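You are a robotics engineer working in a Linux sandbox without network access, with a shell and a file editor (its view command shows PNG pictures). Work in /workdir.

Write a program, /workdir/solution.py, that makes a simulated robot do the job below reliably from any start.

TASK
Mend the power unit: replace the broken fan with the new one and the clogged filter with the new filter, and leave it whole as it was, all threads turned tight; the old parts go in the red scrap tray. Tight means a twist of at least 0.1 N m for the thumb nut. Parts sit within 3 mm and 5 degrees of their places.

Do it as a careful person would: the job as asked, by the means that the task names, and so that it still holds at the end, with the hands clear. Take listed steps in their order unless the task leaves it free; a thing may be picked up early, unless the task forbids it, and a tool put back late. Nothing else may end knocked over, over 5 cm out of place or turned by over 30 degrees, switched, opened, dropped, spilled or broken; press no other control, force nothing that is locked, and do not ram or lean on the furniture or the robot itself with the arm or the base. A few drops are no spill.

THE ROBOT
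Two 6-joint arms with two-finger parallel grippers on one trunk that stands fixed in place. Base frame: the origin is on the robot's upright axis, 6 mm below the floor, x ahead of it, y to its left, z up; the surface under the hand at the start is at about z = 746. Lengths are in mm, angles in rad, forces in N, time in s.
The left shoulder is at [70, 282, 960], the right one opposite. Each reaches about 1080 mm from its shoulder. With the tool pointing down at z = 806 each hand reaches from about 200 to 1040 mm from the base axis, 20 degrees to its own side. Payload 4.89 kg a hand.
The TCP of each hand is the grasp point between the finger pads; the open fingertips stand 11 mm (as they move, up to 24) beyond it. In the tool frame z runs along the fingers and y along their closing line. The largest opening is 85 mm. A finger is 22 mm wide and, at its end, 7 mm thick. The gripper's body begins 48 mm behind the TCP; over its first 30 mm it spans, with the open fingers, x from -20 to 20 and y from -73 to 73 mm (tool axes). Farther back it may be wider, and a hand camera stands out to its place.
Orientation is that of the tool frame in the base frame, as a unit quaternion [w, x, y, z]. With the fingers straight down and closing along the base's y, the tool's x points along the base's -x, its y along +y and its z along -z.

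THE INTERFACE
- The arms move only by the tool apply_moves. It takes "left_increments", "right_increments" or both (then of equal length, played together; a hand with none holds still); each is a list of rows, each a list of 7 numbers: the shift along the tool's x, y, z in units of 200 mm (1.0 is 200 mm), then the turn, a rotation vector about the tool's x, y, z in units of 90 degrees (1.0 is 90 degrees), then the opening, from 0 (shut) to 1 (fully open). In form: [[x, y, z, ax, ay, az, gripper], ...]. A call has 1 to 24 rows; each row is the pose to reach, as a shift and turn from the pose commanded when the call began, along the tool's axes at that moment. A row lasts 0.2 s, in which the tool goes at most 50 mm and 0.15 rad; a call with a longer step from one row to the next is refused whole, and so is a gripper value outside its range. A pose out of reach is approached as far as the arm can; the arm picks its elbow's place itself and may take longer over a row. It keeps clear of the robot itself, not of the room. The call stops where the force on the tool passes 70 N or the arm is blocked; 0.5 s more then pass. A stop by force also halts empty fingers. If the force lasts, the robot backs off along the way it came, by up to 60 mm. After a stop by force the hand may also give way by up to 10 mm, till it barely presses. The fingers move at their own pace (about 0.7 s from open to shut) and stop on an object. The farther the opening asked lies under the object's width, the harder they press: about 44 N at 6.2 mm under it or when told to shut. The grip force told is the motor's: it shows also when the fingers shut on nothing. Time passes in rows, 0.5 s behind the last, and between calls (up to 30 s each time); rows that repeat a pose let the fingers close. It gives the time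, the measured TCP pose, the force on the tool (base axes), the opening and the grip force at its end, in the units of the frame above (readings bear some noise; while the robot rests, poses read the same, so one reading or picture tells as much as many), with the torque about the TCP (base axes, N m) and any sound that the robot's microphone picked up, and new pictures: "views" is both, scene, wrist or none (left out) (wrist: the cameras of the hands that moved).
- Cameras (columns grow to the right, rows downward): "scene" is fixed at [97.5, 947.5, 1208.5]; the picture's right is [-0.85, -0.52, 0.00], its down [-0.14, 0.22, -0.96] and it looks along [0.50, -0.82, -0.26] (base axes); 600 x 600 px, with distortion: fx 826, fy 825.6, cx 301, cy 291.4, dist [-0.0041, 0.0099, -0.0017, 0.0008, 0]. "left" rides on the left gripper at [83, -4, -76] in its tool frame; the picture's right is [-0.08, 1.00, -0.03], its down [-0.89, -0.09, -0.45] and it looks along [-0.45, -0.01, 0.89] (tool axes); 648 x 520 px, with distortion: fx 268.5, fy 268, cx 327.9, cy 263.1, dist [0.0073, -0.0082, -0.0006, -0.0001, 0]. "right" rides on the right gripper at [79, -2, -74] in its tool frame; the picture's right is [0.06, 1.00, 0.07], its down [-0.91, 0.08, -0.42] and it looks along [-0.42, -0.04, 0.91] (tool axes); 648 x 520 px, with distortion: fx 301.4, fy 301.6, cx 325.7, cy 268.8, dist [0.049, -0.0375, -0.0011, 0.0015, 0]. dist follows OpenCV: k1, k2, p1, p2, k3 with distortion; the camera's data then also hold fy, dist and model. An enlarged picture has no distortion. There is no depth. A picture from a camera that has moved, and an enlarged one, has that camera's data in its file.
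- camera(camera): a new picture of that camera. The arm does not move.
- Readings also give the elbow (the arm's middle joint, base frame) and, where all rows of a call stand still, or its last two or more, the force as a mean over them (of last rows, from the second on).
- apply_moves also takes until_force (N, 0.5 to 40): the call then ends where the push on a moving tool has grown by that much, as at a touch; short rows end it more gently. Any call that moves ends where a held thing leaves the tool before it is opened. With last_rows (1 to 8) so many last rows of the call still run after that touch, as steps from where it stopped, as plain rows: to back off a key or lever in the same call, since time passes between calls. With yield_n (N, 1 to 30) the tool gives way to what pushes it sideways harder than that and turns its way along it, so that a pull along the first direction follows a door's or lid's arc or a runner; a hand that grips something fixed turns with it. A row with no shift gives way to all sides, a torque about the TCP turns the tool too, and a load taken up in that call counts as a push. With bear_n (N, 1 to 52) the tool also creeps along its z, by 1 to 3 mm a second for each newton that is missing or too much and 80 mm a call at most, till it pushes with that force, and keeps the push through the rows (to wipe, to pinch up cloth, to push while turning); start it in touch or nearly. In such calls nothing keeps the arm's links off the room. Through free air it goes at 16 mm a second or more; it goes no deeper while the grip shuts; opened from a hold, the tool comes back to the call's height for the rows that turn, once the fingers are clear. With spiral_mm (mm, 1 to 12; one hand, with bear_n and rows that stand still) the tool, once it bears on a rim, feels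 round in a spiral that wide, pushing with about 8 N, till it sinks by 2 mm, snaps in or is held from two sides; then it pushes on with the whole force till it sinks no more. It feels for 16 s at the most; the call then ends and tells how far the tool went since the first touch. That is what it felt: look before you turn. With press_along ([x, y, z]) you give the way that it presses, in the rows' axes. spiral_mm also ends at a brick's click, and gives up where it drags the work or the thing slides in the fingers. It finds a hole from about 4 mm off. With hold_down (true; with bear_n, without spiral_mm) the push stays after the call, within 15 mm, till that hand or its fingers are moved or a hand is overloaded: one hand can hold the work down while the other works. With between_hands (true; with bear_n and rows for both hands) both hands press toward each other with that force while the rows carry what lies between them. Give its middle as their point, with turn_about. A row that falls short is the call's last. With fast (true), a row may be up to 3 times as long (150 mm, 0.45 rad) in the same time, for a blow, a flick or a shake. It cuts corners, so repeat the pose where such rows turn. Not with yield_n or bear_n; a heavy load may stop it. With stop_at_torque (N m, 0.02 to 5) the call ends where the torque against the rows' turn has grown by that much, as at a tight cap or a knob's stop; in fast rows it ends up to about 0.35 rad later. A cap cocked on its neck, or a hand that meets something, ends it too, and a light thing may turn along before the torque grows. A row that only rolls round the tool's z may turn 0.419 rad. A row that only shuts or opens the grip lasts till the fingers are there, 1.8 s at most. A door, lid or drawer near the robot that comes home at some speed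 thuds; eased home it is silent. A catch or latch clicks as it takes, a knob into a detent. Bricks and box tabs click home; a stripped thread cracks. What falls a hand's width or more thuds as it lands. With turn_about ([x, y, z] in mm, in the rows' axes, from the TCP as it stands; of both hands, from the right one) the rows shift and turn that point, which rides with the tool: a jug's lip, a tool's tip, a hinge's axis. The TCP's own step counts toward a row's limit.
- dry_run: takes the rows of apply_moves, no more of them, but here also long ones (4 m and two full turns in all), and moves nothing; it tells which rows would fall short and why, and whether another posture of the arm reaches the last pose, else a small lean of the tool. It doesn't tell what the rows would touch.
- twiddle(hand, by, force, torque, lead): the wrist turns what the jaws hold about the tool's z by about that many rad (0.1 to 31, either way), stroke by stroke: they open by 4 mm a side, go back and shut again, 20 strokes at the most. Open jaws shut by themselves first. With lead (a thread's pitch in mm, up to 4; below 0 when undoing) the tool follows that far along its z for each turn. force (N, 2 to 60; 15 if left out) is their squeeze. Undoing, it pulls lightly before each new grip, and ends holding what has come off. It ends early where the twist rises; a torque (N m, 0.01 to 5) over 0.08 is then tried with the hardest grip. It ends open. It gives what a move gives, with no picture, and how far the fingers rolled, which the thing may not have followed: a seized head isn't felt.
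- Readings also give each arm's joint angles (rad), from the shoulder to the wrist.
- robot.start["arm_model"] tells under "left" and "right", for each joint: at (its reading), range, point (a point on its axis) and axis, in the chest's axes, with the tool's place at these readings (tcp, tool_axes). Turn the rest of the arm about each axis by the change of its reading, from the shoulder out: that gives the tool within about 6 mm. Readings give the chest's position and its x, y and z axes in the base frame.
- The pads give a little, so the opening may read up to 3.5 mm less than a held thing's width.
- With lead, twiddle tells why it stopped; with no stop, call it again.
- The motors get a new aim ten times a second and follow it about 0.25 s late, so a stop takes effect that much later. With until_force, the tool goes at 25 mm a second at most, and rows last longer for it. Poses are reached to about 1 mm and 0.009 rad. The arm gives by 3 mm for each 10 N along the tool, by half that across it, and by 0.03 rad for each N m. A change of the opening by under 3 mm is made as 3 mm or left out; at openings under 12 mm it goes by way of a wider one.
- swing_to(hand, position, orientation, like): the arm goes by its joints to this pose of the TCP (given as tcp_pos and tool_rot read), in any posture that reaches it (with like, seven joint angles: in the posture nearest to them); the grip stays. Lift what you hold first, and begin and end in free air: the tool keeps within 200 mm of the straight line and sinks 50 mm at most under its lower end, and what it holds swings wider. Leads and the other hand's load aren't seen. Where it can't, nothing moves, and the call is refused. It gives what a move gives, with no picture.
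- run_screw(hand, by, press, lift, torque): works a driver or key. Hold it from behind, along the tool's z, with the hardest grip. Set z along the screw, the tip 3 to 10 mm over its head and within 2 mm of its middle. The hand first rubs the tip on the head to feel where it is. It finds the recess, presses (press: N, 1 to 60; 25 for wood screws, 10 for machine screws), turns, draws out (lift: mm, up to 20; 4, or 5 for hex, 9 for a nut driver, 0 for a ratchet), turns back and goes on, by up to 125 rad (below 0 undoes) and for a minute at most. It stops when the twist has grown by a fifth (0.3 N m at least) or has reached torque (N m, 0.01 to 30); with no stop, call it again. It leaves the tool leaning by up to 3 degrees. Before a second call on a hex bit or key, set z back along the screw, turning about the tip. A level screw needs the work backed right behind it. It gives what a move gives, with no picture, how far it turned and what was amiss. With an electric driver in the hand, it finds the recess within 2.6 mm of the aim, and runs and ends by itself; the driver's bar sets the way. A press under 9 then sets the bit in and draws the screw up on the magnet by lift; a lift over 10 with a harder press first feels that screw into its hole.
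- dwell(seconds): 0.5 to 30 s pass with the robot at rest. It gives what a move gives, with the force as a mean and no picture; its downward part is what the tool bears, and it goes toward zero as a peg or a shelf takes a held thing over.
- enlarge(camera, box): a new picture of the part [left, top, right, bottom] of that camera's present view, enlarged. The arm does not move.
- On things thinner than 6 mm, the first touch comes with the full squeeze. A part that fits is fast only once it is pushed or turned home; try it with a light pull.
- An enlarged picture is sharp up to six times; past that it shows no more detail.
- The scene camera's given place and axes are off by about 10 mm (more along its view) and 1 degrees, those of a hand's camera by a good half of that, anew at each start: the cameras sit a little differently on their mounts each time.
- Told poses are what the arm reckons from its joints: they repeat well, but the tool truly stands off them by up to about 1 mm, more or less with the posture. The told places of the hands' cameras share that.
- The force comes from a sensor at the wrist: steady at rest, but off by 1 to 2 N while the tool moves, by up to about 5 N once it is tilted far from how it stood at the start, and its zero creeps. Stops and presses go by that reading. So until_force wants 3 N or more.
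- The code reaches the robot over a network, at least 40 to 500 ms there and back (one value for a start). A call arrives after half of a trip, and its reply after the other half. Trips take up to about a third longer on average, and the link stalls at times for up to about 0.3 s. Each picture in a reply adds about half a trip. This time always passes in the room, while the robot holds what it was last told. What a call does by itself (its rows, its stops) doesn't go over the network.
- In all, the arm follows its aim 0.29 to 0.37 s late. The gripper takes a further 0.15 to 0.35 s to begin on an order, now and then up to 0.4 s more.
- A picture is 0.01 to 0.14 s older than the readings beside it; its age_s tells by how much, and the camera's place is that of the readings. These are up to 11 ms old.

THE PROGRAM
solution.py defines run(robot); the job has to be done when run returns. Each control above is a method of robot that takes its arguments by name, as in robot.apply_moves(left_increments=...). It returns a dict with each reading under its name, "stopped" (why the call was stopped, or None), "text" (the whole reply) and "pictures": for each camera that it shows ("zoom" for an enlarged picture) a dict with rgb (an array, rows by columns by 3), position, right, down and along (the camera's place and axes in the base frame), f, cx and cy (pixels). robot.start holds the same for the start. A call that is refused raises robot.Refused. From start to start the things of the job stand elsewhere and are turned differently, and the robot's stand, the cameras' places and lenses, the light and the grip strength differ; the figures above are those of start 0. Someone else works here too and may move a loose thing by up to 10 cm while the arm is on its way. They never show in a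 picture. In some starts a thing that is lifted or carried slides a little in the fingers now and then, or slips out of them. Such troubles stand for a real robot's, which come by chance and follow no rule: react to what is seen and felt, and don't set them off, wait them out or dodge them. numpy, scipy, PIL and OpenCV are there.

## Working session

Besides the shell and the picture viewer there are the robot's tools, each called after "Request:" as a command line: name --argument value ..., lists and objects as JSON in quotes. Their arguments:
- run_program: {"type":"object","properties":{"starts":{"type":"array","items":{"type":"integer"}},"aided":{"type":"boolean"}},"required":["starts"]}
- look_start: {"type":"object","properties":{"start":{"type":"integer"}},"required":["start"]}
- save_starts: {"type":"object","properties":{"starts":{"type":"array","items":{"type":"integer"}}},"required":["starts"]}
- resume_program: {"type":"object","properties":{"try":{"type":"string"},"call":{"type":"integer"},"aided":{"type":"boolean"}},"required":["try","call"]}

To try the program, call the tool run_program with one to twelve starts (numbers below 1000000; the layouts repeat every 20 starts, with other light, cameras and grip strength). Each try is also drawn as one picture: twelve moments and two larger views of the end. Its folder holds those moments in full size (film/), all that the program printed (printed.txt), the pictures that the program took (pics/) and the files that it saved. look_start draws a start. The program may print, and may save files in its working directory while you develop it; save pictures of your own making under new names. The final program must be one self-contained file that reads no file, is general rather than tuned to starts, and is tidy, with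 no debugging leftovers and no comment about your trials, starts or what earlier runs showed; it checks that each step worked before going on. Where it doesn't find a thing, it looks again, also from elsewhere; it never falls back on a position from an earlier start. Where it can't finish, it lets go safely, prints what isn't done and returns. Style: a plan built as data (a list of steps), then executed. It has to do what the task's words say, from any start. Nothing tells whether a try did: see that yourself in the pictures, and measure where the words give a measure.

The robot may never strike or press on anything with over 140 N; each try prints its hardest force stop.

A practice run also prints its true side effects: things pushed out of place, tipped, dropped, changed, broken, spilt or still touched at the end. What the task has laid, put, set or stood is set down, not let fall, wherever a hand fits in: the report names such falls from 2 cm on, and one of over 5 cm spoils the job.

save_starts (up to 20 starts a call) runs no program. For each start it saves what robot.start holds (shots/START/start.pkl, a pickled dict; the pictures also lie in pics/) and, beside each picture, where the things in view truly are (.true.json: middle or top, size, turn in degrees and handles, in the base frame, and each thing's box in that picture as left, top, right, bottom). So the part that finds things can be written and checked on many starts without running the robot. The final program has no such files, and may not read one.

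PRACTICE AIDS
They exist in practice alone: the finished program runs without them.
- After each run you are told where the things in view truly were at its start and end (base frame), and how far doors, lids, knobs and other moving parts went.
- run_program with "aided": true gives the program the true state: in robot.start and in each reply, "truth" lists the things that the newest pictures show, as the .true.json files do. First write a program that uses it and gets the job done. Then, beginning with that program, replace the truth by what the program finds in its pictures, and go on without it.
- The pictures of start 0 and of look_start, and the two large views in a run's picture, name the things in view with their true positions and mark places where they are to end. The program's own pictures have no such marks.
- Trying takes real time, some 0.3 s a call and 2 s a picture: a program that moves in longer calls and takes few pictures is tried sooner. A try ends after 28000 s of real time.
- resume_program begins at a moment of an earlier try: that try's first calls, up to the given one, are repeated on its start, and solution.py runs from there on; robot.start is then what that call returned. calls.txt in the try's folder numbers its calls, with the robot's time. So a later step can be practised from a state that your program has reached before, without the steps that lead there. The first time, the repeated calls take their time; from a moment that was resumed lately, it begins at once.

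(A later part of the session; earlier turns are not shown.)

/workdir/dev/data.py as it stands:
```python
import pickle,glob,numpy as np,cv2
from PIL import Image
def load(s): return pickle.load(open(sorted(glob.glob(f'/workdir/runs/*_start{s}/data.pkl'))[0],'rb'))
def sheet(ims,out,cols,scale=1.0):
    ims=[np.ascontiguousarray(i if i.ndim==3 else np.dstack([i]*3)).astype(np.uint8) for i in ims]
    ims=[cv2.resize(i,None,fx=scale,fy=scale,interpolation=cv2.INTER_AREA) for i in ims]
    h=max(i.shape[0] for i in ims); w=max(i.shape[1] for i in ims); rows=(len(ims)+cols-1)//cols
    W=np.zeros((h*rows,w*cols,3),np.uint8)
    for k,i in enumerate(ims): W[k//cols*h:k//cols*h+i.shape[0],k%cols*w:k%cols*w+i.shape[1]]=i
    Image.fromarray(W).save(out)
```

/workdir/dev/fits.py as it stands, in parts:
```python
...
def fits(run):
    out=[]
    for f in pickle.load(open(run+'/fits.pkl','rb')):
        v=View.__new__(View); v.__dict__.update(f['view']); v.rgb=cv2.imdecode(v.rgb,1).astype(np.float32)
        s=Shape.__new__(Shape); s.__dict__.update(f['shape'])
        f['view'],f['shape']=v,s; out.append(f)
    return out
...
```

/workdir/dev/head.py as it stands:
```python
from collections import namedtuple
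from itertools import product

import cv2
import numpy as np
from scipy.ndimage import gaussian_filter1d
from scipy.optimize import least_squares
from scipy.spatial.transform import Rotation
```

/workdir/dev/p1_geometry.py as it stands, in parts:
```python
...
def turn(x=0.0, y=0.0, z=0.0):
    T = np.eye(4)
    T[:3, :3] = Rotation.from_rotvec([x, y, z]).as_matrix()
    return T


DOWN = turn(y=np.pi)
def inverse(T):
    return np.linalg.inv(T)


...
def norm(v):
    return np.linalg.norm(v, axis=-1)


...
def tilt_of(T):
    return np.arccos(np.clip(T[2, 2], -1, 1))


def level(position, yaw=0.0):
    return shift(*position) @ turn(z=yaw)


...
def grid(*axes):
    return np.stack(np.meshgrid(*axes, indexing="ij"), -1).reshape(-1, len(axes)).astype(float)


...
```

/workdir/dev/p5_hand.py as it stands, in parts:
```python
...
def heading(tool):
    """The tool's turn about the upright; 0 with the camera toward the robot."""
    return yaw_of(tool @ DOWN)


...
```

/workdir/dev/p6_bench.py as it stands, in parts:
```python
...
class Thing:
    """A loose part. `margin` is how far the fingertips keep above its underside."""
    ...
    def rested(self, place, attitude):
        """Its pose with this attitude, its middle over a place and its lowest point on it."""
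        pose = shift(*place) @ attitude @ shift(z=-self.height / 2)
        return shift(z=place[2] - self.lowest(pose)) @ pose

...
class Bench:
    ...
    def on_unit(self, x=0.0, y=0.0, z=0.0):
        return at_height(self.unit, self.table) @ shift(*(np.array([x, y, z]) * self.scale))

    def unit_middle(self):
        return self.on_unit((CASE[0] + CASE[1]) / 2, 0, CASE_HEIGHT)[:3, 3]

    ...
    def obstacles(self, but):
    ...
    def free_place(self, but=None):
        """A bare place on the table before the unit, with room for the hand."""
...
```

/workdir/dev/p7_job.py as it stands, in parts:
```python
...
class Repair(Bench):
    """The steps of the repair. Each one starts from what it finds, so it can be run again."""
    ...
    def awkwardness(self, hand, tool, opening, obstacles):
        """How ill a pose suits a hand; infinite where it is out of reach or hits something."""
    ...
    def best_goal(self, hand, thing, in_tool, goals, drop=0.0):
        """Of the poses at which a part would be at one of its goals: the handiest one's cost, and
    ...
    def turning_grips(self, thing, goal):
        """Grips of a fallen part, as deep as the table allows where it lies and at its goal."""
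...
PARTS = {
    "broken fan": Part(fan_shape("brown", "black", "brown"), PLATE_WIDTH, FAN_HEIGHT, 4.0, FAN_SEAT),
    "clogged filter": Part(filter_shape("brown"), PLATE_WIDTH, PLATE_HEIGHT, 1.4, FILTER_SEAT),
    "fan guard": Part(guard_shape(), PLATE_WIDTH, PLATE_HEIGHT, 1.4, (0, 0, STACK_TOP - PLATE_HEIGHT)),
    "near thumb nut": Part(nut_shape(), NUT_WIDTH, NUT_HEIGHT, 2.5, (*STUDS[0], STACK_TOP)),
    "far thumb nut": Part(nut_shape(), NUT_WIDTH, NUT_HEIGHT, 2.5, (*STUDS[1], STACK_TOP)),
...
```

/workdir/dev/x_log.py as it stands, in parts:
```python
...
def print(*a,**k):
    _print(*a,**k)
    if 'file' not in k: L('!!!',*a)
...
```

```bash
cd /workdir && sed -n 44,160p runs/012_start141/log.txt | cut -c1-230
```

```text
   CAL [-1.4  3.6 -4.7] [-0.5  0.3 -0.2] [600.5  17.1 730.5] y-84.5 t0.0 k 1.1778 err 0.150
#44 t82 r move<travel<rest [ 480.7 -479.8 1053.7] y0.2 t0.4 F [-0.8 -0.5 -0.4] w 85.1 0.1 
#45 t84 l move<travel<look_down [622.4 194.4 989.9] y-0.1 t0.1 F [-0.3  0.6 -0.1] w 85.1 0.0 
   TRAY [598.1 179.4 730.8] y45.7 t0.0 [157.3 129.4]
#47 t88 l move<travel<rest [ 479.7  480.  1052.3] y-0.1 t0.1 F [ 0.4 -0.4  0.5] w 85.1 0.1 
#48 t90 r move<travel<look_down [ 552.6 -174.   991.2] y0.3 t0.5 F [-0.3 -1.5 -0.6] w 85.1 0.0 
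   FIT #50 recognise<find<located [ 680.5 -199.8  729.7] y21.7 t0.1 share 0.96 like 0.55
   SEEN new fan [ 680.  -199.7  739.9] [ 680.  -199.7  730.5] y21.7 t0.0 [([680.0, -201.0, 741.0], 22.0, 0)]
#51 t93 r move<travel<look_down [ 552.9 -176.2  990.2] y-0.2 t0.4 F [-1.1 -0.5 -0.4] w 85.1 0.0 
   FIT #53 recognise<find<located [ 573.9 -181.2  730.9] y73.2 t0.3 share 0.99 like 0.60
   SEEN new filter [ 574.  -181.2  734.3] [ 574.  -181.2  730.5] y73.2 t0.0 [([574.0, -182.0, 735.0], -107.0, 0)]
#54 t97 r move<travel<reach_for [ 725.9 -181.7  883.9] y21.7 t42.0 F [-6.4 -2.9 10.5] w 71.2 0.0 
!!! flip new fan the right hand fell short of its aim
#55 t99 r move<travel<look_down [ 677.6 -200.5  918.6] y0.2 t2.9 F [-0.5  0.2 -0.6] w 85.1 0.1 
TRUTH new fan [([680.0, -201.0, 741.0], 22.0, 0)]
#58 t101 r move<travel<look_down [ 680.4 -199.   990. ] y0.3 t0.3 F [-0.7  0.  -0.3] w 85.1 0.0 
TRUTH new fan [([680.0, -201.0, 741.0], 22.0, 0)]
=== STEP take off the near thumb nut
#61 t104 r move<travel<visit_unit [601.9   6.4 878.9] y5.2 t0.3 F [-0.5 -0.6 -0.7] w 85.1 0.0 
   FIT #62 track_unit<visit_unit<reach_for [600.7  17.1 730.5] y-84.5 t0.0 share 0.97 like 0.52
#63 t106 r move<travel<reach_for [580.6  33.7 892.4] y5.2 t0.1 F [-0.4 -0.8 -0.3] w 38.7 0.1 
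#64 t107 r move<creep<reach_for [580.6  33.6 892.4] y5.2 t0.1 F [-0.1 -0.8 -0.4] w 38.7 0.0 
   FIT #65 recognise<measure<reach_for [579.3  34.1 821.4] y-83.0 t0.1 share 1.00 like 0.60
   SEEN near thumb nut [580.1  34.2 827. ] [580.1  34.2 819.9] y-83.0 t0.0 [([580.0, 33.0, 828.0], -85.0, 0), ([621.0, -1.0, 829.0], -136.0, 0)]
#66 t108 r move<reach_for<pick_up [579.5  34.1 873. ] y5.2 t0.1 F [-0.7 -0.5  0.3] w 26.9 0.1 
#67 t111 r move<reach_for<pick_up [580.3  35.2 852.2] y5.2 t0.1 F [-0.6 -0.7  0.3] w 26.9 0.0 
#68 t112 r move<reach_for<pick_up [580.1  33.9 847.2] y5.2 t0.1 F [-0.2  0.1  0. ] w 26.9 0.0 
#69 t180 r twiddle<unscrew<pick_up [580.4  33.4 849. ] y-175.0 t0.7 F [-0.8 -0.7  0.5] w 22.7 0.1 fingers rolled: -15.708 | strokes: 6
#70 t244 r twiddle<unscrew<pick_up [580.3  33.7 851. ] y-175.8 t1.0 F [ 0.3 -0.1 -1.1] w 22.7 0.0 fingers rolled: -12.566 | strokes: 5
#71 t307 r twiddle<unscrew<pick_up [579.9  34.2 852.8] y-175.6 t1.4 F [-1.1 -0.9 -0.4] w 22.7 0.1 fingers rolled: -12.566 | strokes: 5
#72 t326 r twiddle<unscrew<pick_up [580.7  34.4 857.6] y-175.5 t1.5 F [-0.3  0.1 -0.3] w 15.2 49.0 fingers rolled: -3.142 | strokes: 2 | stopped: it has come off its thread and is still held
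#73 t328 r move<pick_up<fetch [580.7  34.5 860.5] y-175.5 t1.5 F [-0.2 -0.4 -1.6] w 15.2 30.2 
#74 t329 r move<rise<travel [580.5  34.5 879.1] y-175.5 t1.5 F [ 0.4 -0.4 -1.2] w 15.2 30.6 
#75 t334 r move<travel<set_down [466.5  -5.  879.1] y-0.0 t0.2 F [ 0.1 -0.5 -1.3] w 15.2 30.1 
#76 t338 r move<creep<set_down [466.1  -5.3 798. ] y0.1 t0.1 F [-0.4 -0.2 -0.3] w 15.2 29.7 
   LOAD #77 near thumb nut in tool [-0.22, 0.57, 27.27] axis [-0.   0.1] share 1.00 mid [466.4  -4.7 777.8] [([467.0, -6.0, 777.0], 87.0, 1), ([621.0, 0.0, 829.0], -136.0, 0)]
#78 t340 r move<creep<set_down [466.1  -5.4 787.6] y0.1 t0.2 F [ 0.1 -0.2 -0.3] w 15.2 30.5 
#79 t342 r move<set_down<lay_aside [465.7  -6.4 763.7] y0.1 t0.2 F [-0.5 -0.7 -0.8] w 15.2 30.1 
#80 t344 r move<set_down<lay_aside [466.   -5.3 758.9] y0.1 t0.2 F [0.1 0.1 0.2] w 15.2 30.1 stopped in row 7 (right hand): TOUCH
#81 t346 r set_opening<let_go<back_off [466.   -5.3 758.9] y0.1 t0.2 F [-0.3 -0.4 -0.1] w 24.8 0.1 
#82 t347 r move<back_off<set_down [466.   -5.4 803.8] y0.1 t0.2 F [ 0.1 -0.2 -0.3] w 24.8 0.0 
   FIT #83 recognise<measure<set_down [466.   -5.3 731.7] y1.7 t0.3 share 1.00 like 0.67
   SEEN near thumb nut [466.7  -5.2 737.6] [466.7  -5.2 730.5] y1.5 t0.0 [([467.0, -6.0, 738.0], 87.0, 0), ([621.0, 0.0, 829.0], -136.0, 0)]
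#84 t350 r move<rise<travel [465.9  -5.7 879.5] y0.1 t0.2 F [ 0.4 -0.6 -0.7] w 39.2 0.0 
#85 t351 r move<travel<reach_for [467.2  -5.1 878.5] y0.6 t0.2 F [ 0.2 -0.9 -0.8] w 38.7 0.0 
#86 t355 r move<creep<reach_for [466.3  -5.3 802. ] y0.6 t0.2 F [-0.3 -0.4 -1.4] w 38.7 0.1 
#88 t356 r move<reach_for<pick_up [466.4  -5.3 782.4] y0.6 t0.2 F [-0.1  0.1 -0.9] w 26.9 0.1 
#89 t359 r move<reach_for<pick_up [466.5  -5.4 761. ] y0.6 t0.2 F [ 0.1 -0.2 -1.1] w 26.9 0.0 
#90 t360 r move<reach_for<pick_up [466.9  -5.4 756.5] y0.6 t0.2 F [-0.2 -0.3 -0.9] w 26.9 0.1 
#91 t362 r set_opening<close_on<pick_up [466.9  -5.3 756.4] y0.6 t0.2 F [ 0.1 -0.8 -0.7] w 14.7 38.0 
#92 t364 r move<pick_up<stand_up [466.8  -5.3 768.1] y0.6 t0.2 F [-0.4 -0.6 -0.8] w 14.7 38.0 
#93 t366 r move<rise<travel [467.1  -5.1 879.6] y0.6 t0.2 F [ 0.3 -0.6 -1. ] w 14.7 37.4 
#94 t367 r move<travel<set_down [467.2  -5.1 878.5] y-0.5 t0.2 F [-0.1  0.  -2.2] w 14.7 38.1 
#95 t371 r move<creep<set_down [465.8  -5.4 796.6] y-0.5 t0.2 F [-0.3 -1.1 -0.4] w 14.7 38.1 
#96 t373 r move<creep<set_down [466.2  -5.1 786.9] y-0.5 t0.2 F [-0.1 -0.4 -1.3] w 14.7 38.1 
#97 t374 r move<set_down<stand_up [466.1  -5.1 762. ] y-0.5 t0.2 F [-0.1 -0.2 -0.3] w 14.7 37.5 
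#98 t377 r move<set_down<stand_up [467.1  -5.7 756.3] y-0.5 t0.2 F [0.1 0.1 0.1] w 14.7 37.8 stopped in row 8 (right hand): TOUCH
#99 t379 r set_opening<let_go<back_off [467.1  -5.6 756.4] y-0.5 t0.2 F [-0.5 -0.3 -0.1] w 24.8 0.1 
#100 t380 r move<back_off<set_down [467.2  -5.7 801.4] y-0.5 t0.2 F [ 0.1 -0.4 -1. ] w 24.8 0.0 
#102 t383 r move<rise<travel [467.   -5.4 878.6] y-0.9 t0.2 F [-0.3  0.4 -1.6] w 38.7 0.0 
#103 t384 r move<travel<reach_for [466.1  -4.9 879.6] y0.1 t0.4 F [-0.5 -0.1 -1.2] w 38.7 0.0 
#104 t388 r move<creep<reach_for [466.4  -4.9 801.1] y0.1 t0.4 F [-0.3  0.5 -1.1] w 38.7 0.0 
#106 t389 r move<reach_for<pick_up [466.3  -5.  782.3] y0.1 t0.4 F [ 0.4  0.4 -1. ] w 26.9 0.1 
#107 t392 r move<reach_for<pick_up [466.2  -5.5 762. ] y0.1 t0.4 F [-0.2 -0.3 -0.4] w 26.9 0.1 
#108 t393 r move<reach_for<pick_up [466.5  -5.4 756.4] y0.1 t0.4 F [ 0.3  0.  -0.2] w 26.9 0.1 
#109 t395 r set_opening<close_on<pick_up [466.5  -5.4 756.4] y0.1 t0.4 F [ 0.4 -0.2 -0.4] w 14.7 38.4 
#110 t397 r move<pick_up<stand_up [466.2  -5.6 767.6] y0.1 t0.4 F [-0.7 -0.7 -0.9] w 14.7 38.3 
#111 t399 r move<rise<travel [466.   -5.5 879.8] y0.1 t0.4 F [-0.4  0.  -1.1] w 14.7 37.4 
#112 t400 r move<travel<set_down [466.8  -5.9 878.6] y0.1 t0.4 F [-0.7 -0.1 -1.4] w 14.7 38.0 
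#113 t404 r move<creep<set_down [466.6  -4.5 796.4] y0.1 t0.4 F [ 0.   0.  -0.7] w 14.7 38.4 
#114 t405 r move<creep<set_down [466.1  -5.1 786.6] y0.1 t0.4 F [ 0.  -0.2 -1.4] w 14.7 37.9 
#115 t407 r move<set_down<stand_up [467.1  -5.5 762.4] y0.1 t0.4 F [ 0.2  0.1 -0.5] w 14.7 38.0 
#116 t409 r move<set_down<stand_up [466.   -5.5 756.4] y0.1 t0.4 F [-0.4  0.6 -0.3] w 14.7 37.2 stopped in row 8 (right hand): TOUCH
#117 t411 r set_opening<let_go<back_off [466.   -5.5 756.5] y0.1 t0.4 F [-0.7  0.4 -0.5] w 24.8 0.0 
#118 t413 r move<back_off<set_down [466.   -5.5 801. ] y0.1 t0.4 F [-0.2  0.4 -0.6] w 24.8 0.0 
#120 t415 r move<rise<travel [466.2  -5.9 879.4] y0.1 t0.4 F [-0.4  0.2 -1.2] w 38.7 0.0 
#121 t416 r move<travel<reach_for [466.4  -4.8 878.6] y0.1 t0.4 F [ 0.   0.2 -1. ] w 38.7 0.0 
#122 t420 r move<creep<reach_for [466.4  -5.6 801.9] y0.1 t0.4 F [-0.3 -0.2 -0.9] w 38.7 0.2 
#124 t422 r move<reach_for<pick_up [466.   -4.5 782.4] y0.1 t0.4 F [-1.   0.6 -0.4] w 26.9 0.1 
#125 t424 r move<reach_for<pick_up [466.5  -5.4 761.4] y0.1 t0.4 F [-0.2 -0.1 -0.3] w 26.9 0.1 
#126 t426 r move<reach_for<pick_up [465.9  -4.9 756.5] y0.1 t0.4 F [-0.4 -0.1 -0.4] w 26.9 0.1 
#127 t428 r set_opening<close_on<pick_up [465.9  -4.9 756.5] y0.1 t0.4 F [-0.3 -0.2 -0.3] w 14.7 38.4 
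#128 t430 r move<pick_up<stand_up [465.8  -4.9 768. ] y0.1 t0.4 F [-0.6 -0.1 -1. ] w 14.7 38.8 
#129 t432 r move<rise<travel [466.3  -5.5 879.3] y0.1 t0.4 F [-0.5 -0.2 -0.7] w 14.7 38.7 
#130 t433 r move<travel<set_down [465.3  -5.1 879.3] y0.1 t0.4 F [ 0.   0.  -0.2] w 14.7 39.0 
#131 t436 r move<creep<set_down [466.3  -4.2 817.5] y0.1 t0.4 F [ 0.3 -0.4 -0.8] w 8.8 0.1 stopped in row 7 (right hand): the held thing left the tool; the commanded pose is now the measured one
!!! flip near thumb nut the near thumb nut slipped out of the fingers
#132 t437 r move<rise<travel [466.4  -4.5 879.3] y0.1 t0.4 F [ 0.2  0.6 -0.6] w 85.1 0.0 
#133 t439 r move<travel<look_down [466.4  -4.3 920.1] y0.1 t0.4 F [-0.4 -0.2 -0.6] w 85.1 0.1 
TRUTH near thumb nut [([467.0, -5.0, 738.0], 69.0, 0), ([621.0, 0.0, 829.0], -136.0, 0)]
#136 t440 r move<travel<look_down [467.   -4.3 990.8] y0.1 t0.4 F [ 0.4  0.2 -1. ] w 85.1 0.0 
TRUTH near thumb nut [([467.0, -5.0, 738.0], 69.0, 0), ([621.0, 0.0, 829.0], -136.0, 0)]
=== STEP take off the far thumb nut
#139 t443 r move<travel<visit_unit [601.5   5.1 878.5] y5.5 t0.2 F [-1.1 -0.2 -1.5] w 85.1 0.1 
   FIT #140 track_unit<visit_unit<reach_for [600.1  17.4 730.5] y-84.6 t0.0 share 0.94 like 0.52
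#141 t445 r move<travel<reach_for [620.9   0.6 892. ] y5.5 t0.3 F [-0.3  0.1 -0.5] w 39.2 0.1 
#142 t446 r move<creep<reach_for [620.9   0.6 892. ] y5.5 t0.3 F [-0.4  0.2 -0.8] w 39.2 0.1 
   FIT #143 recognise<measure<reach_for [620.6   0.6 821.9] y-84.1 t0.3 share 0.98 like 0.64
   SEEN far thumb nut [620.6   0.6 829. ] [620.6   0.6 822. ] y-84.1 t0.0 [([467.0, -5.0, 738.0], 69.0, 0), ([621.0, 0.0, 829.0], -136.0, 0)]
#144 t448 r move<reach_for<pick_up [620.    0.3 876.1] y5.5 t0.3 F [-0.3 -0.1 -0.2] w 26.9 0.0 
#145 t450 r move<reach_for<pick_up [621.    1.  854.1] y5.5 t0.3 F [-0.8 -0.2 -0.8] w 26.9 0.0 
#146 t452 r move<reach_for<pick_up [620.7   0.2 848.6] y5.5 t0.3 F [-0.4  0.3 -0.3] w 26.9 0.2 
#147 t521 r twiddle<unscrew<pick_up [620.7  -0.2 851.9] y175.2 t0.5 F [-0.4  0.4 -0.5] w 22.7 0.0 fingers rolled: -15.533 | strokes: 6
#148 t584 r twiddle<unscrew<pick_up [620.4  -0.4 853.9] y175.1 t0.6 F [ 0.   0.3 -1.1] w 22.7 0.0 fingers rolled: -12.566 | strokes: 5
#149 t616 r twiddle<unscrew<pick_up [619.9  -0.3 858.8] y175.0 t0.5 F [-0.2  0.1 -1.4] w 14.1 48.7 fingers rolled: -6.283 | strokes: 3 | stopped: it has come off its thread and is still held
#150 t618 r move<pick_up<fetch [619.8   0.  861.4] y175.0 t0.5 F [ 0.   0.3 -0.9] w 14.1 29.7 
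#151 t619 r move<rise<travel [619.8  -0.2 879.1] y175.0 t0.5 F [-0.1  0.4 -1.5] w 14.1 30.2 
#152 t624 r move<travel<set_down [466.4  -5.1 879.5] y0.1 t0.2 F [ 0.4  0.5 -1.4] w 14.1 30.1 
#153 t628 r move<creep<set_down [466.2  -5.  797.2] y0.2 t0.2 F [-0.2  0.6  0.1] w 14.1 30.5 
   FIT #154 measure_load<set_down<lay_aside [465.6  -4.7 768.1] y0.2 t0.4 share 0.94 like 0.49
   LOAD #154 far thumb nut in tool [0.67, 0.27, 29.05] axis [-0.5  0.1] share 0.94 mid [465.6  -4.7 775.2] [([467.0, -5.0, 738.0], 69.0, 0), ([466.0, -5.0, 775.0], -157.0, 1)]
#155 t630 r move<creep<set_down [466.7  -6.  789.8] y0.2 t0.2 F [-0.3  0.5 -1. ] w 14.1 30.1 
#156 t632 r move<set_down<lay_aside [466.5  -4.7 774. ] y0.2 t0.2 F [-0.2  0.5  0.6] w 14.1 29.6 stopped in row 5 (right hand): TOUCH
!!! take off the far thumb nut: the far thumb nut doesn't come to rest at its place
#157 t634 r move<rise<travel [466.5  -5.  878.9] y0.2 t0.2 F [-0.7  0.  -0.6] w 14.1 30.1 
#158 t635 r move<travel<look_down [ 492.4   -4.9 1030.8] y0.2 t0.2 F [-0.2 -0.4 -0.9] w 14.1 30.8 
#160 t638 r move<travel<set_down [482.7  68.3 878.6] y0.2 t0.2 F [-0.7  0.1 -0.3] w 14.1 30.3 
```

```bash
cd /workdir && sed -n 181,254p runs/012_start141/log.txt | cut -c1-200 | tail -48; sed -n 54,55p runs/012_start141/calls.txt | cut -c1-600
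```

```text
#203 t715 r move<creep<reach_for [ 481.3 -133.8  787.8] y-89.7 t45.0 F [ 0.5  3.1 -1.5] w 71.2 0.0 
#205 t717 r move<reach_for<pick_up [ 481.4 -115.6  768.7] y-89.7 t45.0 F [ 0.6  2.6 -0.6] w 59.2 0.1 
#206 t719 r move<reach_for<pick_up [ 480.8 -105.1  759. ] y-89.7 t45.0 F [-0.2  2.8 -0.6] w 59.2 0.1 
#207 t720 r move<reach_for<pick_up [ 480.9 -102.2  755.6] y-89.7 t45.0 F [ 0.8  3.4 -0.7] w 59.2 0.0 
#208 t723 r set_opening<close_on<pick_up [ 480.9 -102.2  755.7] y-89.7 t45.0 F [ 0.7  3.2 -0.6] w 47.2 28.9 
#209 t724 r move<pick_up<stand_up [ 481.1 -102.2  767.1] y-89.7 t45.0 F [ 0.2  3.5 -1.5] w 47.2 28.8 
#210 t727 r move<rise<travel [ 480.3 -101.9  879.8] y-89.7 t45.0 F [ 0.   3.4 -1.7] w 47.2 28.8 
#211 t732 r move<travel<set_down [460.1 -81.7 878.8] y-0.1 t45.0 F [ 2.4 -0.9 -1.1] w 47.2 28.6 
#212 t736 r move<creep<set_down [459.2 -81.1 815.4] y-0.1 t45.0 F [ 2.3 -0.1 -0.4] w 47.2 28.6 
#213 t737 r move<creep<set_down [459.3 -80.9 805.6] y-0.1 t45.0 F [ 2.8 -0.6 -0.7] w 47.2 28.1 
#214 t738 r move<set_down<stand_up [459.5 -82.6 781.4] y-0.1 t45.0 F [ 2.1  0.  -0.4] w 47.2 28.7 
#215 t741 r move<set_down<stand_up [459.1 -81.2 775.8] y-0.2 t45.2 F [ 3.  -1.  -0.2] w 47.2 28.7 stopped in row 8 (right hand): TOUCH
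#216 t743 r set_opening<let_go<back_off [459.1 -81.3 775.9] y-0.2 t45.2 F [ 2.9 -1.  -0.6] w 56.8 0.1 
#217 t744 r move<back_off<set_down [427.8 -81.1 807.1] y-0.2 t45.2 F [ 3.8 -0.3 -1.3] w 56.8 0.0 
#219 t746 r move<rise<travel [427.  -80.8 879.3] y-0.2 t45.2 F [ 3.1 -0.5 -0.6] w 70.7 0.1 
#220 t750 r move<travel<reach_for [532.7 -81.6 879.3] y-0.2 t45.1 F [-3.1  1.2 -1.1] w 70.7 0.0 
#221 t753 r move<creep<reach_for [532.6 -81.9 805.2] y-0.2 t45.1 F [-2.6  1.5 -0.9] w 70.7 0.1 
#223 t755 r move<reach_for<pick_up [513.7 -81.3 787.9] y-0.2 t45.1 F [-2.7  1.1 -0.7] w 58.9 0.1 
#224 t757 r move<reach_for<pick_up [503.1 -81.6 777.4] y-0.2 t45.1 F [-1.5  1.  -0.8] w 58.9 0.1 
#225 t759 r move<reach_for<pick_up [500.7 -81.4 774.4] y-0.2 t45.1 F [-2.6  0.8 -0.8] w 58.9 0.1 
#226 t761 r set_opening<close_on<pick_up [500.7 -81.3 774.5] y-0.2 t45.1 F [-2.7  0.6 -0.7] w 47.2 28.7 
#227 t762 r move<pick_up<stand_up [500.7 -81.5 786. ] y-0.2 t45.1 F [-2.5  1.5 -1.9] w 47.2 29.4 
#228 t764 r move<rise<travel [501.  -81.4 879.1] y-0.2 t45.1 F [-2.8  2.  -0.8] w 47.2 28.6 
#229 t768 r move<travel<set_down [459.8 -81.8 879.1] y0.1 t45.0 F [ 2.1 -0.5 -0.5] w 47.2 28.5 
#230 t772 r move<creep<set_down [460.5 -81.1 794.5] y0.1 t44.9 F [ 2.6 -0.1 -0.5] w 47.2 29.1 
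#231 t773 r move<creep<set_down [460.2 -81.3 784.8] y0.1 t44.9 F [ 2.8 -0.7 -0.2] w 47.2 28.5 
#232 t775 r move<set_down<stand_up [459.8 -81.3 760.5] y0.1 t45.0 F [ 3.3  0.  -0.5] w 50.9 0.2 stopped in row 5 (right hand): TOUCH
!!! flip fan guard the fan guard slipped out of the fingers
#233 t777 r move<rise<travel [460.3 -81.1 879.6] y0.2 t44.9 F [ 2.2 -0.8 -0.6] w 85.1 0.2 
#234 t779 r move<travel<look_down [479.7 -81.1 920.2] y0.2 t0.0 F [-0.8  0.1 -0.6] w 85.1 0.0 
TRUTH fan guard [([482.0, -79.0, 735.0], 180.0, 180)]
#237 t781 r move<travel<look_down [480.4 -81.8 990.5] y0.2 t0.1 F [-1.3  0.4 -1.8] w 85.1 0.1 
TRUTH fan guard [([482.0, -79.0, 735.0], 180.0, 180)]
#240 t784 r move<travel<reach_for [ 573.1 -180.8  878.3] y72.8 t0.4 F [-1.2 -0.3 -0.6] w 71.2 0.0 
#241 t788 r move<creep<reach_for [ 574.5 -181.5  799.6] y73.2 t0.2 F [-0.8  0.5 -0.3] w 71.2 0.0 
#243 t790 r move<reach_for<pick_up [ 574.  -181.5  772.7] y73.2 t0.5 F [-0.4  0.1 -1. ] w 59.2 0.0 
#244 t792 r move<reach_for<pick_up [ 573.9 -181.5  759.1] y73.1 t0.1 F [-0.7  0.2 -0.7] w 59.2 0.0 
#245 t794 r move<reach_for<pick_up [ 573.9 -181.4  754.1] y73.1 t0.1 F [-0.8  0.  -0.6] w 59.2 0.2 
#246 t796 r set_opening<close_on<pick_up [ 573.9 -181.3  754.2] y73.6 t0.2 F [-0.9  0.  -0.1] w 47.2 29.2 
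#247 t798 r move<pick_up<stand_up [ 574.  -181.3  765.7] y73.6 t0.2 F [-0.6 -0.1 -2. ] w 47.2 29.0 
#248 t800 r move<rise<travel [ 574.5 -181.2  855.9] y73.6 t0.2 F [-1.8 -0.2 -1.1] w 40.0 0.1 stopped in row 5 (right hand): the held thing left the tool; the commanded pose is now the measured one
!!! flip new filter the new filter slipped out of the fingers
#249 t802 r move<rise<travel [ 574.5 -181.1  878.6] y73.6 t0.1 F [-1.3 -0.4 -0.9] w 85.1 0.1 
#250 t804 r move<travel<look_down [ 574.4 -181.2  921.1] y0.0 t0.2 F [-1.2  0.  -0.5] w 85.1 0.1 
TRUTH new filter [([574.0, -182.0, 735.0], -107.0, 0)]
#253 t806 r move<travel<look_down [ 574.6 -180.9  990.1] y0.0 t0.2 F [-0.8  0.4 -1.6] w 85.1 0.0 
TRUTH new filter [([574.0, -182.0, 735.0], -107.0, 0)]
!!! The power unit is mended.
54 96.6 s apply_moves
55 99.2 s apply_moves
```

```bash
cd /workdir && grep -n -B6 "!!!" runs/012_start135/log.txt | cut -c1-200; cat dev/lib.py; ls shots | head -50 | tr '\n' ' '
```

```text
52-   SEEN new fan [ 628.9 -344.6  748.6] [ 628.9 -344.6  739.2] y33.0 t0.0 [([629.0, -345.0, 749.0], -57.0, 0)]
53-#52 t100 r move<travel<look_down [ 597.5 -233.9  999. ] y0.2 t0.2 F [ 0.3 -0.3  0.3] w 85.3 0.0 
54-   FIT #54 recognise<find<located [ 529.9 -131.9  739.3] y55.8 t0.1 share 0.95 like 0.57
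55-   SEEN new filter [ 529.9 -131.8  743. ] [ 529.9 -131.8  739.2] y55.8 t0.0 [([530.0, -132.0, 744.0], -124.0, 0)]
56-#55 t105 r move<travel<reach_for [ 679.  -312.   887.9] y32.8 t60.2 F [0.2 3.4 4.4] w 71.2 0.1 
57-#56 t109 r move<creep<reach_for [ 679.5 -311.4  817.1] y32.7 t60.0 F [0.2 3.1 4.9] w 71.2 0.0 the right wrist leant on something, up to 31 N | stops so far: 1 | stopped in row 9 (right hand): the a
58:!!! flip new fan something is in the way of the right hand
--
164-#169 t468 r move<creep<set_down [507.3 -35.1 805.7] y0.2 t0.3 F [-0.1  0.2  0.5] w 14.0 26.4 stops so far: 1
165-#170 t470 r move<creep<set_down [507.2 -35.2 795.4] y0.2 t0.3 F [0.2 0.1 0.6] w 14.0 26.5 stops so far: 1
166-#171 t471 r move<set_down<stand_up [507.2 -36.1 770.9] y0.2 t0.3 F [0.5 0.3 0.6] w 14.0 26.7 stops so far: 1
167-#172 t474 r move<set_down<stand_up [506.6 -35.4 765.5] y0.2 t0.3 F [0.3 0.4 0.7] w 14.0 26.9 stops so far: 1 | stopped in row 8 (right hand): TOUCH
168-#173 t476 r set_opening<let_go<back_off [506.6 -35.4 765.6] y0.2 t0.3 F [0.  0.1 0.5] w 24.4 0.0 stops so far: 1
169-#174 t478 r move<back_off<set_down [506.6 -35.3 810.4] y0.2 t0.3 F [ 0.6  0.2 -0.1] w 24.4 0.0 stops so far: 1
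170:!!! flip near thumb nut the near thumb nut doesn't come upright
--
248-#252 t735 l move<pick_up<stand_up [466.4  10.2 794.1] y0.1 t45.0 F [-1.2  0.5 -0.3] w 47.3 24.3 stops so far: 1
249-#253 t736 l move<rise<travel [466.4  10.5 888.6] y0.1 t45.0 F [-1.   0.8 -0.3] w 47.3 24.5 stops so far: 1
250-#254 t740 l move<travel<set_down [427.3  10.5 888.9] y-0.2 t44.8 F [ 2.  -1.  -1.8] w 47.3 24.4 stops so far: 1
251-#255 t744 l move<creep<set_down [428.   10.  802.5] y-0.2 t44.8 F [ 1.9 -1.  -1.4] w 47.3 24.9 stops so far: 1
252-#256 t746 l move<creep<set_down [427.3  10.7 792.2] y-0.2 t44.8 F [ 2.  -1.  -1.4] w 47.3 24.7 stops so far: 1
253-#257 t747 l move<set_down<stand_up [428.1   9.8 771.3] y-0.2 t44.8 F [ 2.2 -0.9  0.3] w 40.3 0.2 stops so far: 1 | stopped in row 5 (left hand): the held thing left the tool; the commanded pose is
254:!!! flip fan guard the fan guard slipped out of the fingers
--
260-#265 t757 l move<travel<reach_for [ 529.6 -131.2  888. ] y55.8 t0.3 F [ 0.3 -0.5 -0.3] w 71.2 0.1 stops so far: 1
261-#266 t761 l move<creep<reach_for [ 530.2 -132.6  808. ] y55.8 t0.3 F [ 0.2 -0.5 -0.2] w 71.2 0.0 stops so far: 1
262-#268 t764 l move<reach_for<pick_up [ 530.1 -132.3  781.4] y55.8 t0.3 F [ 0.3 -0.5 -0.1] w 59.3 0.1 stops so far: 1
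263-#269 t766 l move<reach_for<pick_up [ 529.3 -131.8  768.4] y55.8 t0.3 F [ 0.2 -0.3 -0.6] w 59.3 0.1 stops so far: 1
264-#270 t767 l move<reach_for<pick_up [ 530.7 -131.5  762.1] y55.8 t0.3 F [ 0.4 -0.8 -0.6] w 59.3 0.1 stops so far: 1
265-#271 t769 l set_opening<close_on<pick_up [ 530.8 -131.5  762.4] y55.8 t0.3 F [ 0.5 -0.6  0.6] w 41.1 0.1 stops so far: 1
266:!!! flip new filter the fingers missed the new filter
267-#272 t771 l move<rise<travel [ 530.2 -131.3  888.5] y55.8 t0.3 F [ 0.4 -0.1 -0.5] w 85.3 0.1 stops so far: 1
268-#273 t774 l move<travel<look_down [ 530.1 -132.   929.5] y-0.1 t0.1 F [ 0.3 -0.8 -1.2] w 85.3 0.0 stops so far: 1
269-TRUTH new filter [([530.0, -132.0, 744.0], -124.0, 0)]
270-#276 t776 l move<travel<look_down [ 529.8 -131.9  999.6] y-0.1 t0.1 F [ 0.2 -0.6 -0.5] w 85.3 0.0 stops so far: 1
271-TRUTH new filter [([530.0, -132.0, 744.0], -124.0, 0)]
272:!!! The power unit is mended.
import glob,os
_d=os.path.dirname(os.path.abspath(__file__))
for _f in [_d+'/head.py']+sorted(glob.glob(_d+'/p[0-9]*.py')):
    exec(compile(open(_f).read(),_f,'exec'),globals())
0 1 10 1000 1001 1002 11 12 123456 13 14 15 16 17 18 19 2 20 21 22 23 24 25 26 27 3 4 40 41 42 43 5 500004 5003 6 7 77777 8 9 999999 
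```

```bash
cd /workdir && ls runs/012_start135/ | tail -22 | tr '\n' ' '; ls runs/012_start135/film; cat runs/012_start135/printed.txt; sed -n 57p runs/012_start135/log.txt; sed -n 222,260p runs/012_start135/log.txt | cut -c1-170
```

```text
fit_0182.jpg fit_0184.jpg fit_0187.jpg fit_0197.jpg fit_0203.jpg fit_0206.jpg fit_0209.jpg fit_0218.jpg fit_0224.jpg fit_0228.jpg fit_0242.jpg fit_0247.jpg fit_0261.jpg fit_0264.jpg fit_0267.jpg fit_0275.jpg fit_0278.jpg fits.pkl log.txt pics printed.txt solution.py 00_0s.png
01_24s.png
02_43s.png
03_65s.png
04_95s.png
05_115s.png
06_261s.png
07_312s.png
08_386s.png
09_478s.png
10_643s.png
11_777s.png
flip new fan something is in the way of the right hand
flip near thumb nut the near thumb nut doesn't come upright
flip fan guard the fan guard slipped out of the fingers
flip new filter the fingers missed the new filter
The power unit is mended.
#56 t109 r move<creep<reach_for [ 679.5 -311.4  817.1] y32.7 t60.0 F [0.2 3.1 4.9] w 71.2 0.0 the right wrist leant on something, up to 31 N | stops so far: 1 | stopped in row 9 (right hand): the arm was blocked; the commanded pose is now the measured one
   FIT #224 recognise<measure<set_down [448.   10.3 739.1] y-90.0 t0.2 share 1.00 like 0.52
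   SEEN fan guard [447.9  10.3 743. ] [447.9  10.3 739.2] y-90.0 t0.0 [([448.0, 10.0, 744.0], -90.0, 0)]
#225 t671 r move<rise<travel [446.8  10.1 887.9] y0.1 t0.3 F [0.2 0.3 0.2] w 71.2 0.0 stops so far: 1
#226 t675 r move<travel<reach_for [447.7 -41.7 888.9] y-90.2 t44.6 F [-3.2 -0.1 -1.5] w 71.2 0.1 stops so far: 1
#227 t680 r move<creep<reach_for [448.2 -41.8 794.8] y-90.2 t44.6 F [-3.  -0.4 -0.9] w 71.2 0.0 stops so far: 1
#229 t682 r move<reach_for<pick_up [448.1 -24.6 778.2] y-90.1 t44.9 F [-3.1 -0.9 -1.2] w 59.3 0.0 stops so far: 1
#230 t684 r move<reach_for<pick_up [448.1 -13.7 767.1] y-90.1 t44.9 F [-3.  -0.8 -1.2] w 59.3 0.0 stops so far: 1
#231 t686 r move<reach_for<pick_up [447.8 -10.4 763.4] y-90.1 t44.9 F [-3.4 -0.8 -1.1] w 59.3 0.0 stops so far: 1
#232 t689 r set_opening<close_on<pick_up [447.8 -10.5 763.4] y-90.1 t44.9 F [-3.4 -1.1 -0.9] w 47.3 24.1 stops so far: 1
#233 t690 r move<pick_up<stand_up [447.7 -10.7 775.5] y-90.1 t44.9 F [-3.  -0.1 -1.8] w 47.3 24.5 stops so far: 1
#234 t692 r move<rise<travel [447.8 -10.9 888.1] y-90.1 t44.9 F [-2.9 -0.8 -1.9] w 47.3 24.6 stops so far: 1
#235 t698 r move<travel<set_down [426.3  10.5 888.3] y0.2 t45.0 F [-2.2 -2.8 -1.6] w 47.3 25.0 stops so far: 1
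#236 t702 r move<creep<set_down [426.9  10.1 824.5] y0.2 t45.0 F [-2.4 -3.1 -1.5] w 47.3 25.3 stops so far: 1
#237 t703 r move<creep<set_down [426.8  10.2 813.2] y0.2 t45.0 F [-2.2 -3.1 -1.6] w 47.3 24.3 stops so far: 1
#238 t705 r move<set_down<stand_up [426.9  10.2 789.7] y0.2 t45.0 F [-2.2 -2.9 -1.2] w 47.3 25.5 stops so far: 1
#239 t707 r move<set_down<stand_up [426.7  10.4 784.3] y0.2 t45.0 F [-2.3 -2.8 -0.3] w 47.3 24.8 stops so far: 1 | stopped in row 8 (right hand): TOUCH
#240 t709 r set_opening<let_go<back_off [426.7  10.4 784.3] y0.2 t45.0 F [-2.1 -3.  -1. ] w 57.2 0.1 stops so far: 1
#241 t711 r move<back_off<set_down [395.   10.2 815.7] y0.2 t45.0 F [-2.  -2.8 -2. ] w 57.2 0.0 stops so far: 1
#243 t713 r move<rise<travel [395.1  10.3 888.9] y0.2 t45.0 F [-2.3 -2.7 -1.5] w 57.2 0.0 stops so far: 1
#244 t717 r move<travel<rest [ 477.9 -480.5 1051.8] y-0.2 t0.3 F [ 0.1 -0.1  0.1] w 57.2 0.1 stops so far: 1
#245 t721 l move<travel<reach_for [497.9   9.8 889.4] y0.1 t45.0 F [-0.7  0.9  0.4] w 71.2 0.0 stops so far: 1
#246 t725 l move<creep<reach_for [498.7  10.4 814. ] y0.1 t45.0 F [-1.4  0.8  0.5] w 71.2 0.0 stops so far: 1
#248 t727 l move<reach_for<pick_up [480.4  10.4 796.4] y0.1 t45.0 F [-1.2  0.9  0.4] w 59.3 0.1 stops so far: 1
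#249 t729 l move<reach_for<pick_up [470.5  10.6 786.3] y0.1 t44.9 F [-0.7  0.6  0.5] w 59.3 0.2 stops so far: 1
#250 t731 l move<reach_for<pick_up [466.4  10.4 782.3] y0.1 t45.0 F [-0.7  0.8  0.6] w 59.3 0.1 stops so far: 1
#251 t733 l set_opening<close_on<pick_up [466.4  10.3 782.5] y0.1 t45.0 F [-0.8  0.8  0.4] w 47.3 24.5 stops so far: 1
#252 t735 l move<pick_up<stand_up [466.4  10.2 794.1] y0.1 t45.0 F [-1.2  0.5 -0.3] w 47.3 24.3 stops so far: 1
#253 t736 l move<rise<travel [466.4  10.5 888.6] y0.1 t45.0 F [-1.   0.8 -0.3] w 47.3 24.5 stops so far: 1
#254 t740 l move<travel<set_down [427.3  10.5 888.9] y-0.2 t44.8 F [ 2.  -1.  -1.8] w 47.3 24.4 stops so far: 1
#255 t744 l move<creep<set_down [428.   10.  802.5] y-0.2 t44.8 F [ 1.9 -1.  -1.4] w 47.3 24.9 stops so far: 1
#256 t746 l move<creep<set_down [427.3  10.7 792.2] y-0.2 t44.8 F [ 2.  -1.  -1.4] w 47.3 24.7 stops so far: 1
#257 t747 l move<set_down<stand_up [428.1   9.8 771.3] y-0.2 t44.8 F [ 2.2 -0.9  0.3] w 40.3 0.2 stops so far: 1 | stopped in row 5 (left hand): the held thing left the t
!!! flip fan guard the fan guard slipped out of the fingers
#258 t749 l move<rise<travel [427.6  10.  888.3] y-0.4 t44.8 F [ 2.  -0.7 -1.8] w 85.3 0.0 stops so far: 1
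#259 t752 l move<travel<look_down [448.3   9.1 930. ] y0.1 t0.2 F [ 0.  -0.4 -0.5] w 85.3 0.1 stops so far: 1
TRUTH fan guard [([449.0, 10.0, 744.0], 180.0, 180)]
#262 t754 l move<travel<look_down [447.6  10.2 999.8] y0.1 t0.2 F [ 0.5 -0.8 -0.9] w 85.3 0.1 stops so far: 1
TRUTH fan guard [([449.0, 10.0, 744.0], 180.0, 180)]
#265 t757 l move<travel<reach_for [ 529.6 -131.2  888. ] y55.8 t0.3 F [ 0.3 -0.5 -0.3] w 71.2 0.1 stops so far: 1
```

View /workdir/runs/012_start135/film.png

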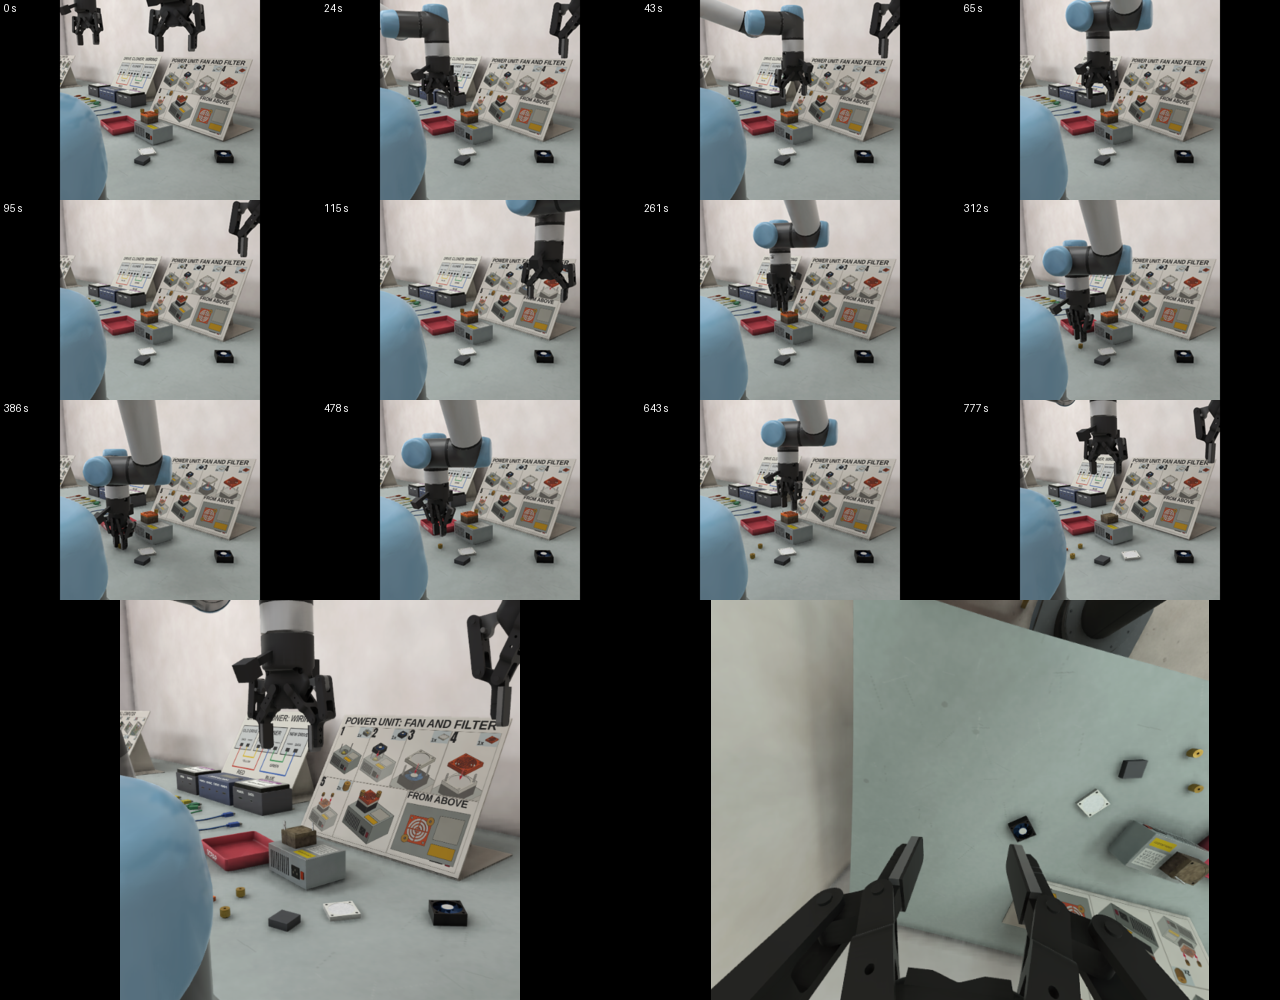

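```bash
cd /workdir
cat > dev/fake.py <<'E'
import pickle,sys
sys.path.insert(0,'/workdir/dev')
from lib import *
class FR:
    class Refused(Exception): pass
    def __init__(s,n): s.start=pickle.load(open(f'/workdir/shots/{n}/start.pkl','rb'))
def job(n=21,unit=(600.5,17.1),yaw=-84.5,table=730.5,scale=1.178,tray=(598,179,45.7)):
    j=Repair(FR(n)); j.hand=j.hands[1]
    for h in j.hands: h.table=table
    j.scale=scale; j.unit=level([*unit,table],np.radians(yaw))
    for name,part in PARTS.items():
        t=j.things[name]=Thing(name,part,scale)
        if not name.startswith('new'): t.pose,t.lost=j.on_unit(*part.seat),False
    j.tray,j.tray_size=level([*tray[:2],table],np.radians(tray[2])),np.array([157.,129.])
    m=j.unit_middle(); g=grid(np.arange(-220,-30,6),np.arange(-200,200,6))+m[:2]
    j.room=np.column_stack([g,np.minimum(norm(g-j.tray[:2,3])-90,g[:,0]-290)])
    return j
E
cat > /tmp/t.py <<'E'
import sys; sys.path.insert(0,'/workdir/dev')
from fake import *
import time
j=job()
t=j.things['near thumb nut']
for tilt,yaw in ((np.pi,0),(np.pi/2,0),(np.pi/2,np.pi),(np.pi/2,1.5)):
    t.pose=t.rested(np.array([466,-5,730.5]),turn(z=yaw)@turn(y=tilt))
    left=1 if tilt>2 else 0
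    goals=[t.rested(j.free_place(t),turn(z=y)@turn(y=left*np.pi/2)) for y in (np.arange(12)*np.pi/6)[:12 if left else 3]]
    g=j.turning_grips(t,goals[0]); print(tilt,yaw,len(g))
    ob=j.obstacles(t)
    for c,grip in g:
        tool=t.pose@grip
        h=j.hands[1]
        print('  tilt %.0f head %.0f'%(np.degrees(tilt_of(tool@DOWN)),np.degrees(heading(tool))), j.awkwardness(h,tool,t.width+12,ob), j.best_goal(h,t,inverse(grip),goals,5)[0])
E
python3 /tmp/t.py
```

```text
3.141592653589793 0 6
  tilt 60 head -180 inf 0.07229549009571598
  tilt 45 head -180 inf 1.480311268095622
  tilt 30 head -180 inf 1.23370055013617
  tilt 30 head 0 2.7311919337059933 inf
  tilt 45 head 0 inf 4.479150569938456
  tilt 60 head 0 inf 2.1535581551565148e-33
1.5707963267948966 0 6
  tilt 60 head 180 inf 1.2337005501361704
  tilt 45 head 180 inf 1.4935828017245432
  tilt 30 head 180 inf 1.2632690376453584
  tilt 30 head -0 2.6905726845516895 inf
  tilt 45 head -0 inf 4.620510569938442
  tilt 60 head -0 inf 1.7590975167521214e-32
1.5707963267948966 3.141592653589793 6
  tilt 60 head -0 inf 1.2337005501361704
  tilt 45 head -0 inf 1.4935828017245432
  tilt 30 head -0 1.2055782678147633e-32 1.2632690376453584
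  tilt 30 head 180 inf inf
  tilt 45 head 180 inf 4.620510569938442
  tilt 60 head 180 inf 1.7590975167521214e-32
1.5707963267948966 1.5 6
  tilt 60 head -94 inf 1.2337005501361704
  tilt 45 head -94 inf 1.4935828017245432
  tilt 30 head -94 4.707741866624478 1.2632690376453584
  tilt 30 head 86 4.485328646464474 inf
  tilt 45 head 86 4.783215694616198 4.620510569938442
  tilt 60 head 86 4.041100714639541 1.7590975167521214e-32
```

```bash
cd /workdir && cat dev/fits.py; cat > /tmp/t.py <<'E'
import sys; sys.path.insert(0,'/workdir/dev')
from fits import *
ims=[]
for run,ns in (('012_start141',(199,218,222,236)),('012_start135',(242,261))):
    for f in fits(run):
        if f['n'] in ns: ims.append(f['view'].rgb.astype(np.uint8))
from data import sheet
sheet(ims,'/tmp/a.png',3,0.8)
E
python3 /tmp/t.py
```

```text
import pickle, sys
sys.path.insert(0,'/workdir/dev')
from lib import *
def fits(run):
    out=[]
    for f in pickle.load(open(run+'/fits.pkl','rb')):
        v=View.__new__(View); v.__dict__.update(f['view']); v.rgb=cv2.imdecode(v.rgb,1).astype(np.float32)
        s=Shape.__new__(Shape); s.__dict__.update(f['shape'])
        f['view'],f['shape']=v,s; out.append(f)
    return out
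def overlay(view,shape,pose,txt=''):
    im=view.rgb.astype(np.uint8).copy(); m=match_edges(view,shape,pose,.4)
    for uv,ok,o in zip(view.project(moved(pose,shape.edges[m.index,:3])),m.found,m.offsets):
        cv2.circle(im,(int(uv[0]*4),int(uv[1]*4)),7,(0,255,0) if ok and abs(o)<max(.25,view.pixel_size(pose[:3,3])) else (255,0,255),-1,cv2.LINE_AA,2)
    cv2.putText(im,txt,(5,510),0,.7,(255,255,0),2); return im
np.set_printoptions(precision=2,suppress=True,linewidth=200)
def ps(T): return '%s y%.1f t%.1f'%(T[:3,3],np.degrees(yaw_of(T)),np.degrees(tilt_of(T)))Traceback (most recent call last):
  File "/tmp/t.py", line 5, in <module>
    for f in fits(run):
             ~~~~^^^^^
  File "/workdir/dev/fits.py", line 6, in fits
    for f in pickle.load(open(run+'/fits.pkl','rb')):
                         ~~~~^^^^^^^^^^^^^^^^^^^^^^
FileNotFoundError: [Errno 2] No such file or directory: '012_start141/fits.pkl'
```

View /tmp/a.png

```text
The path /tmp/a.png does not exist. Please provide a valid path.
```

```bash
cd /workdir/runs && python3 /tmp/t.py
```

```text
(no output)
```

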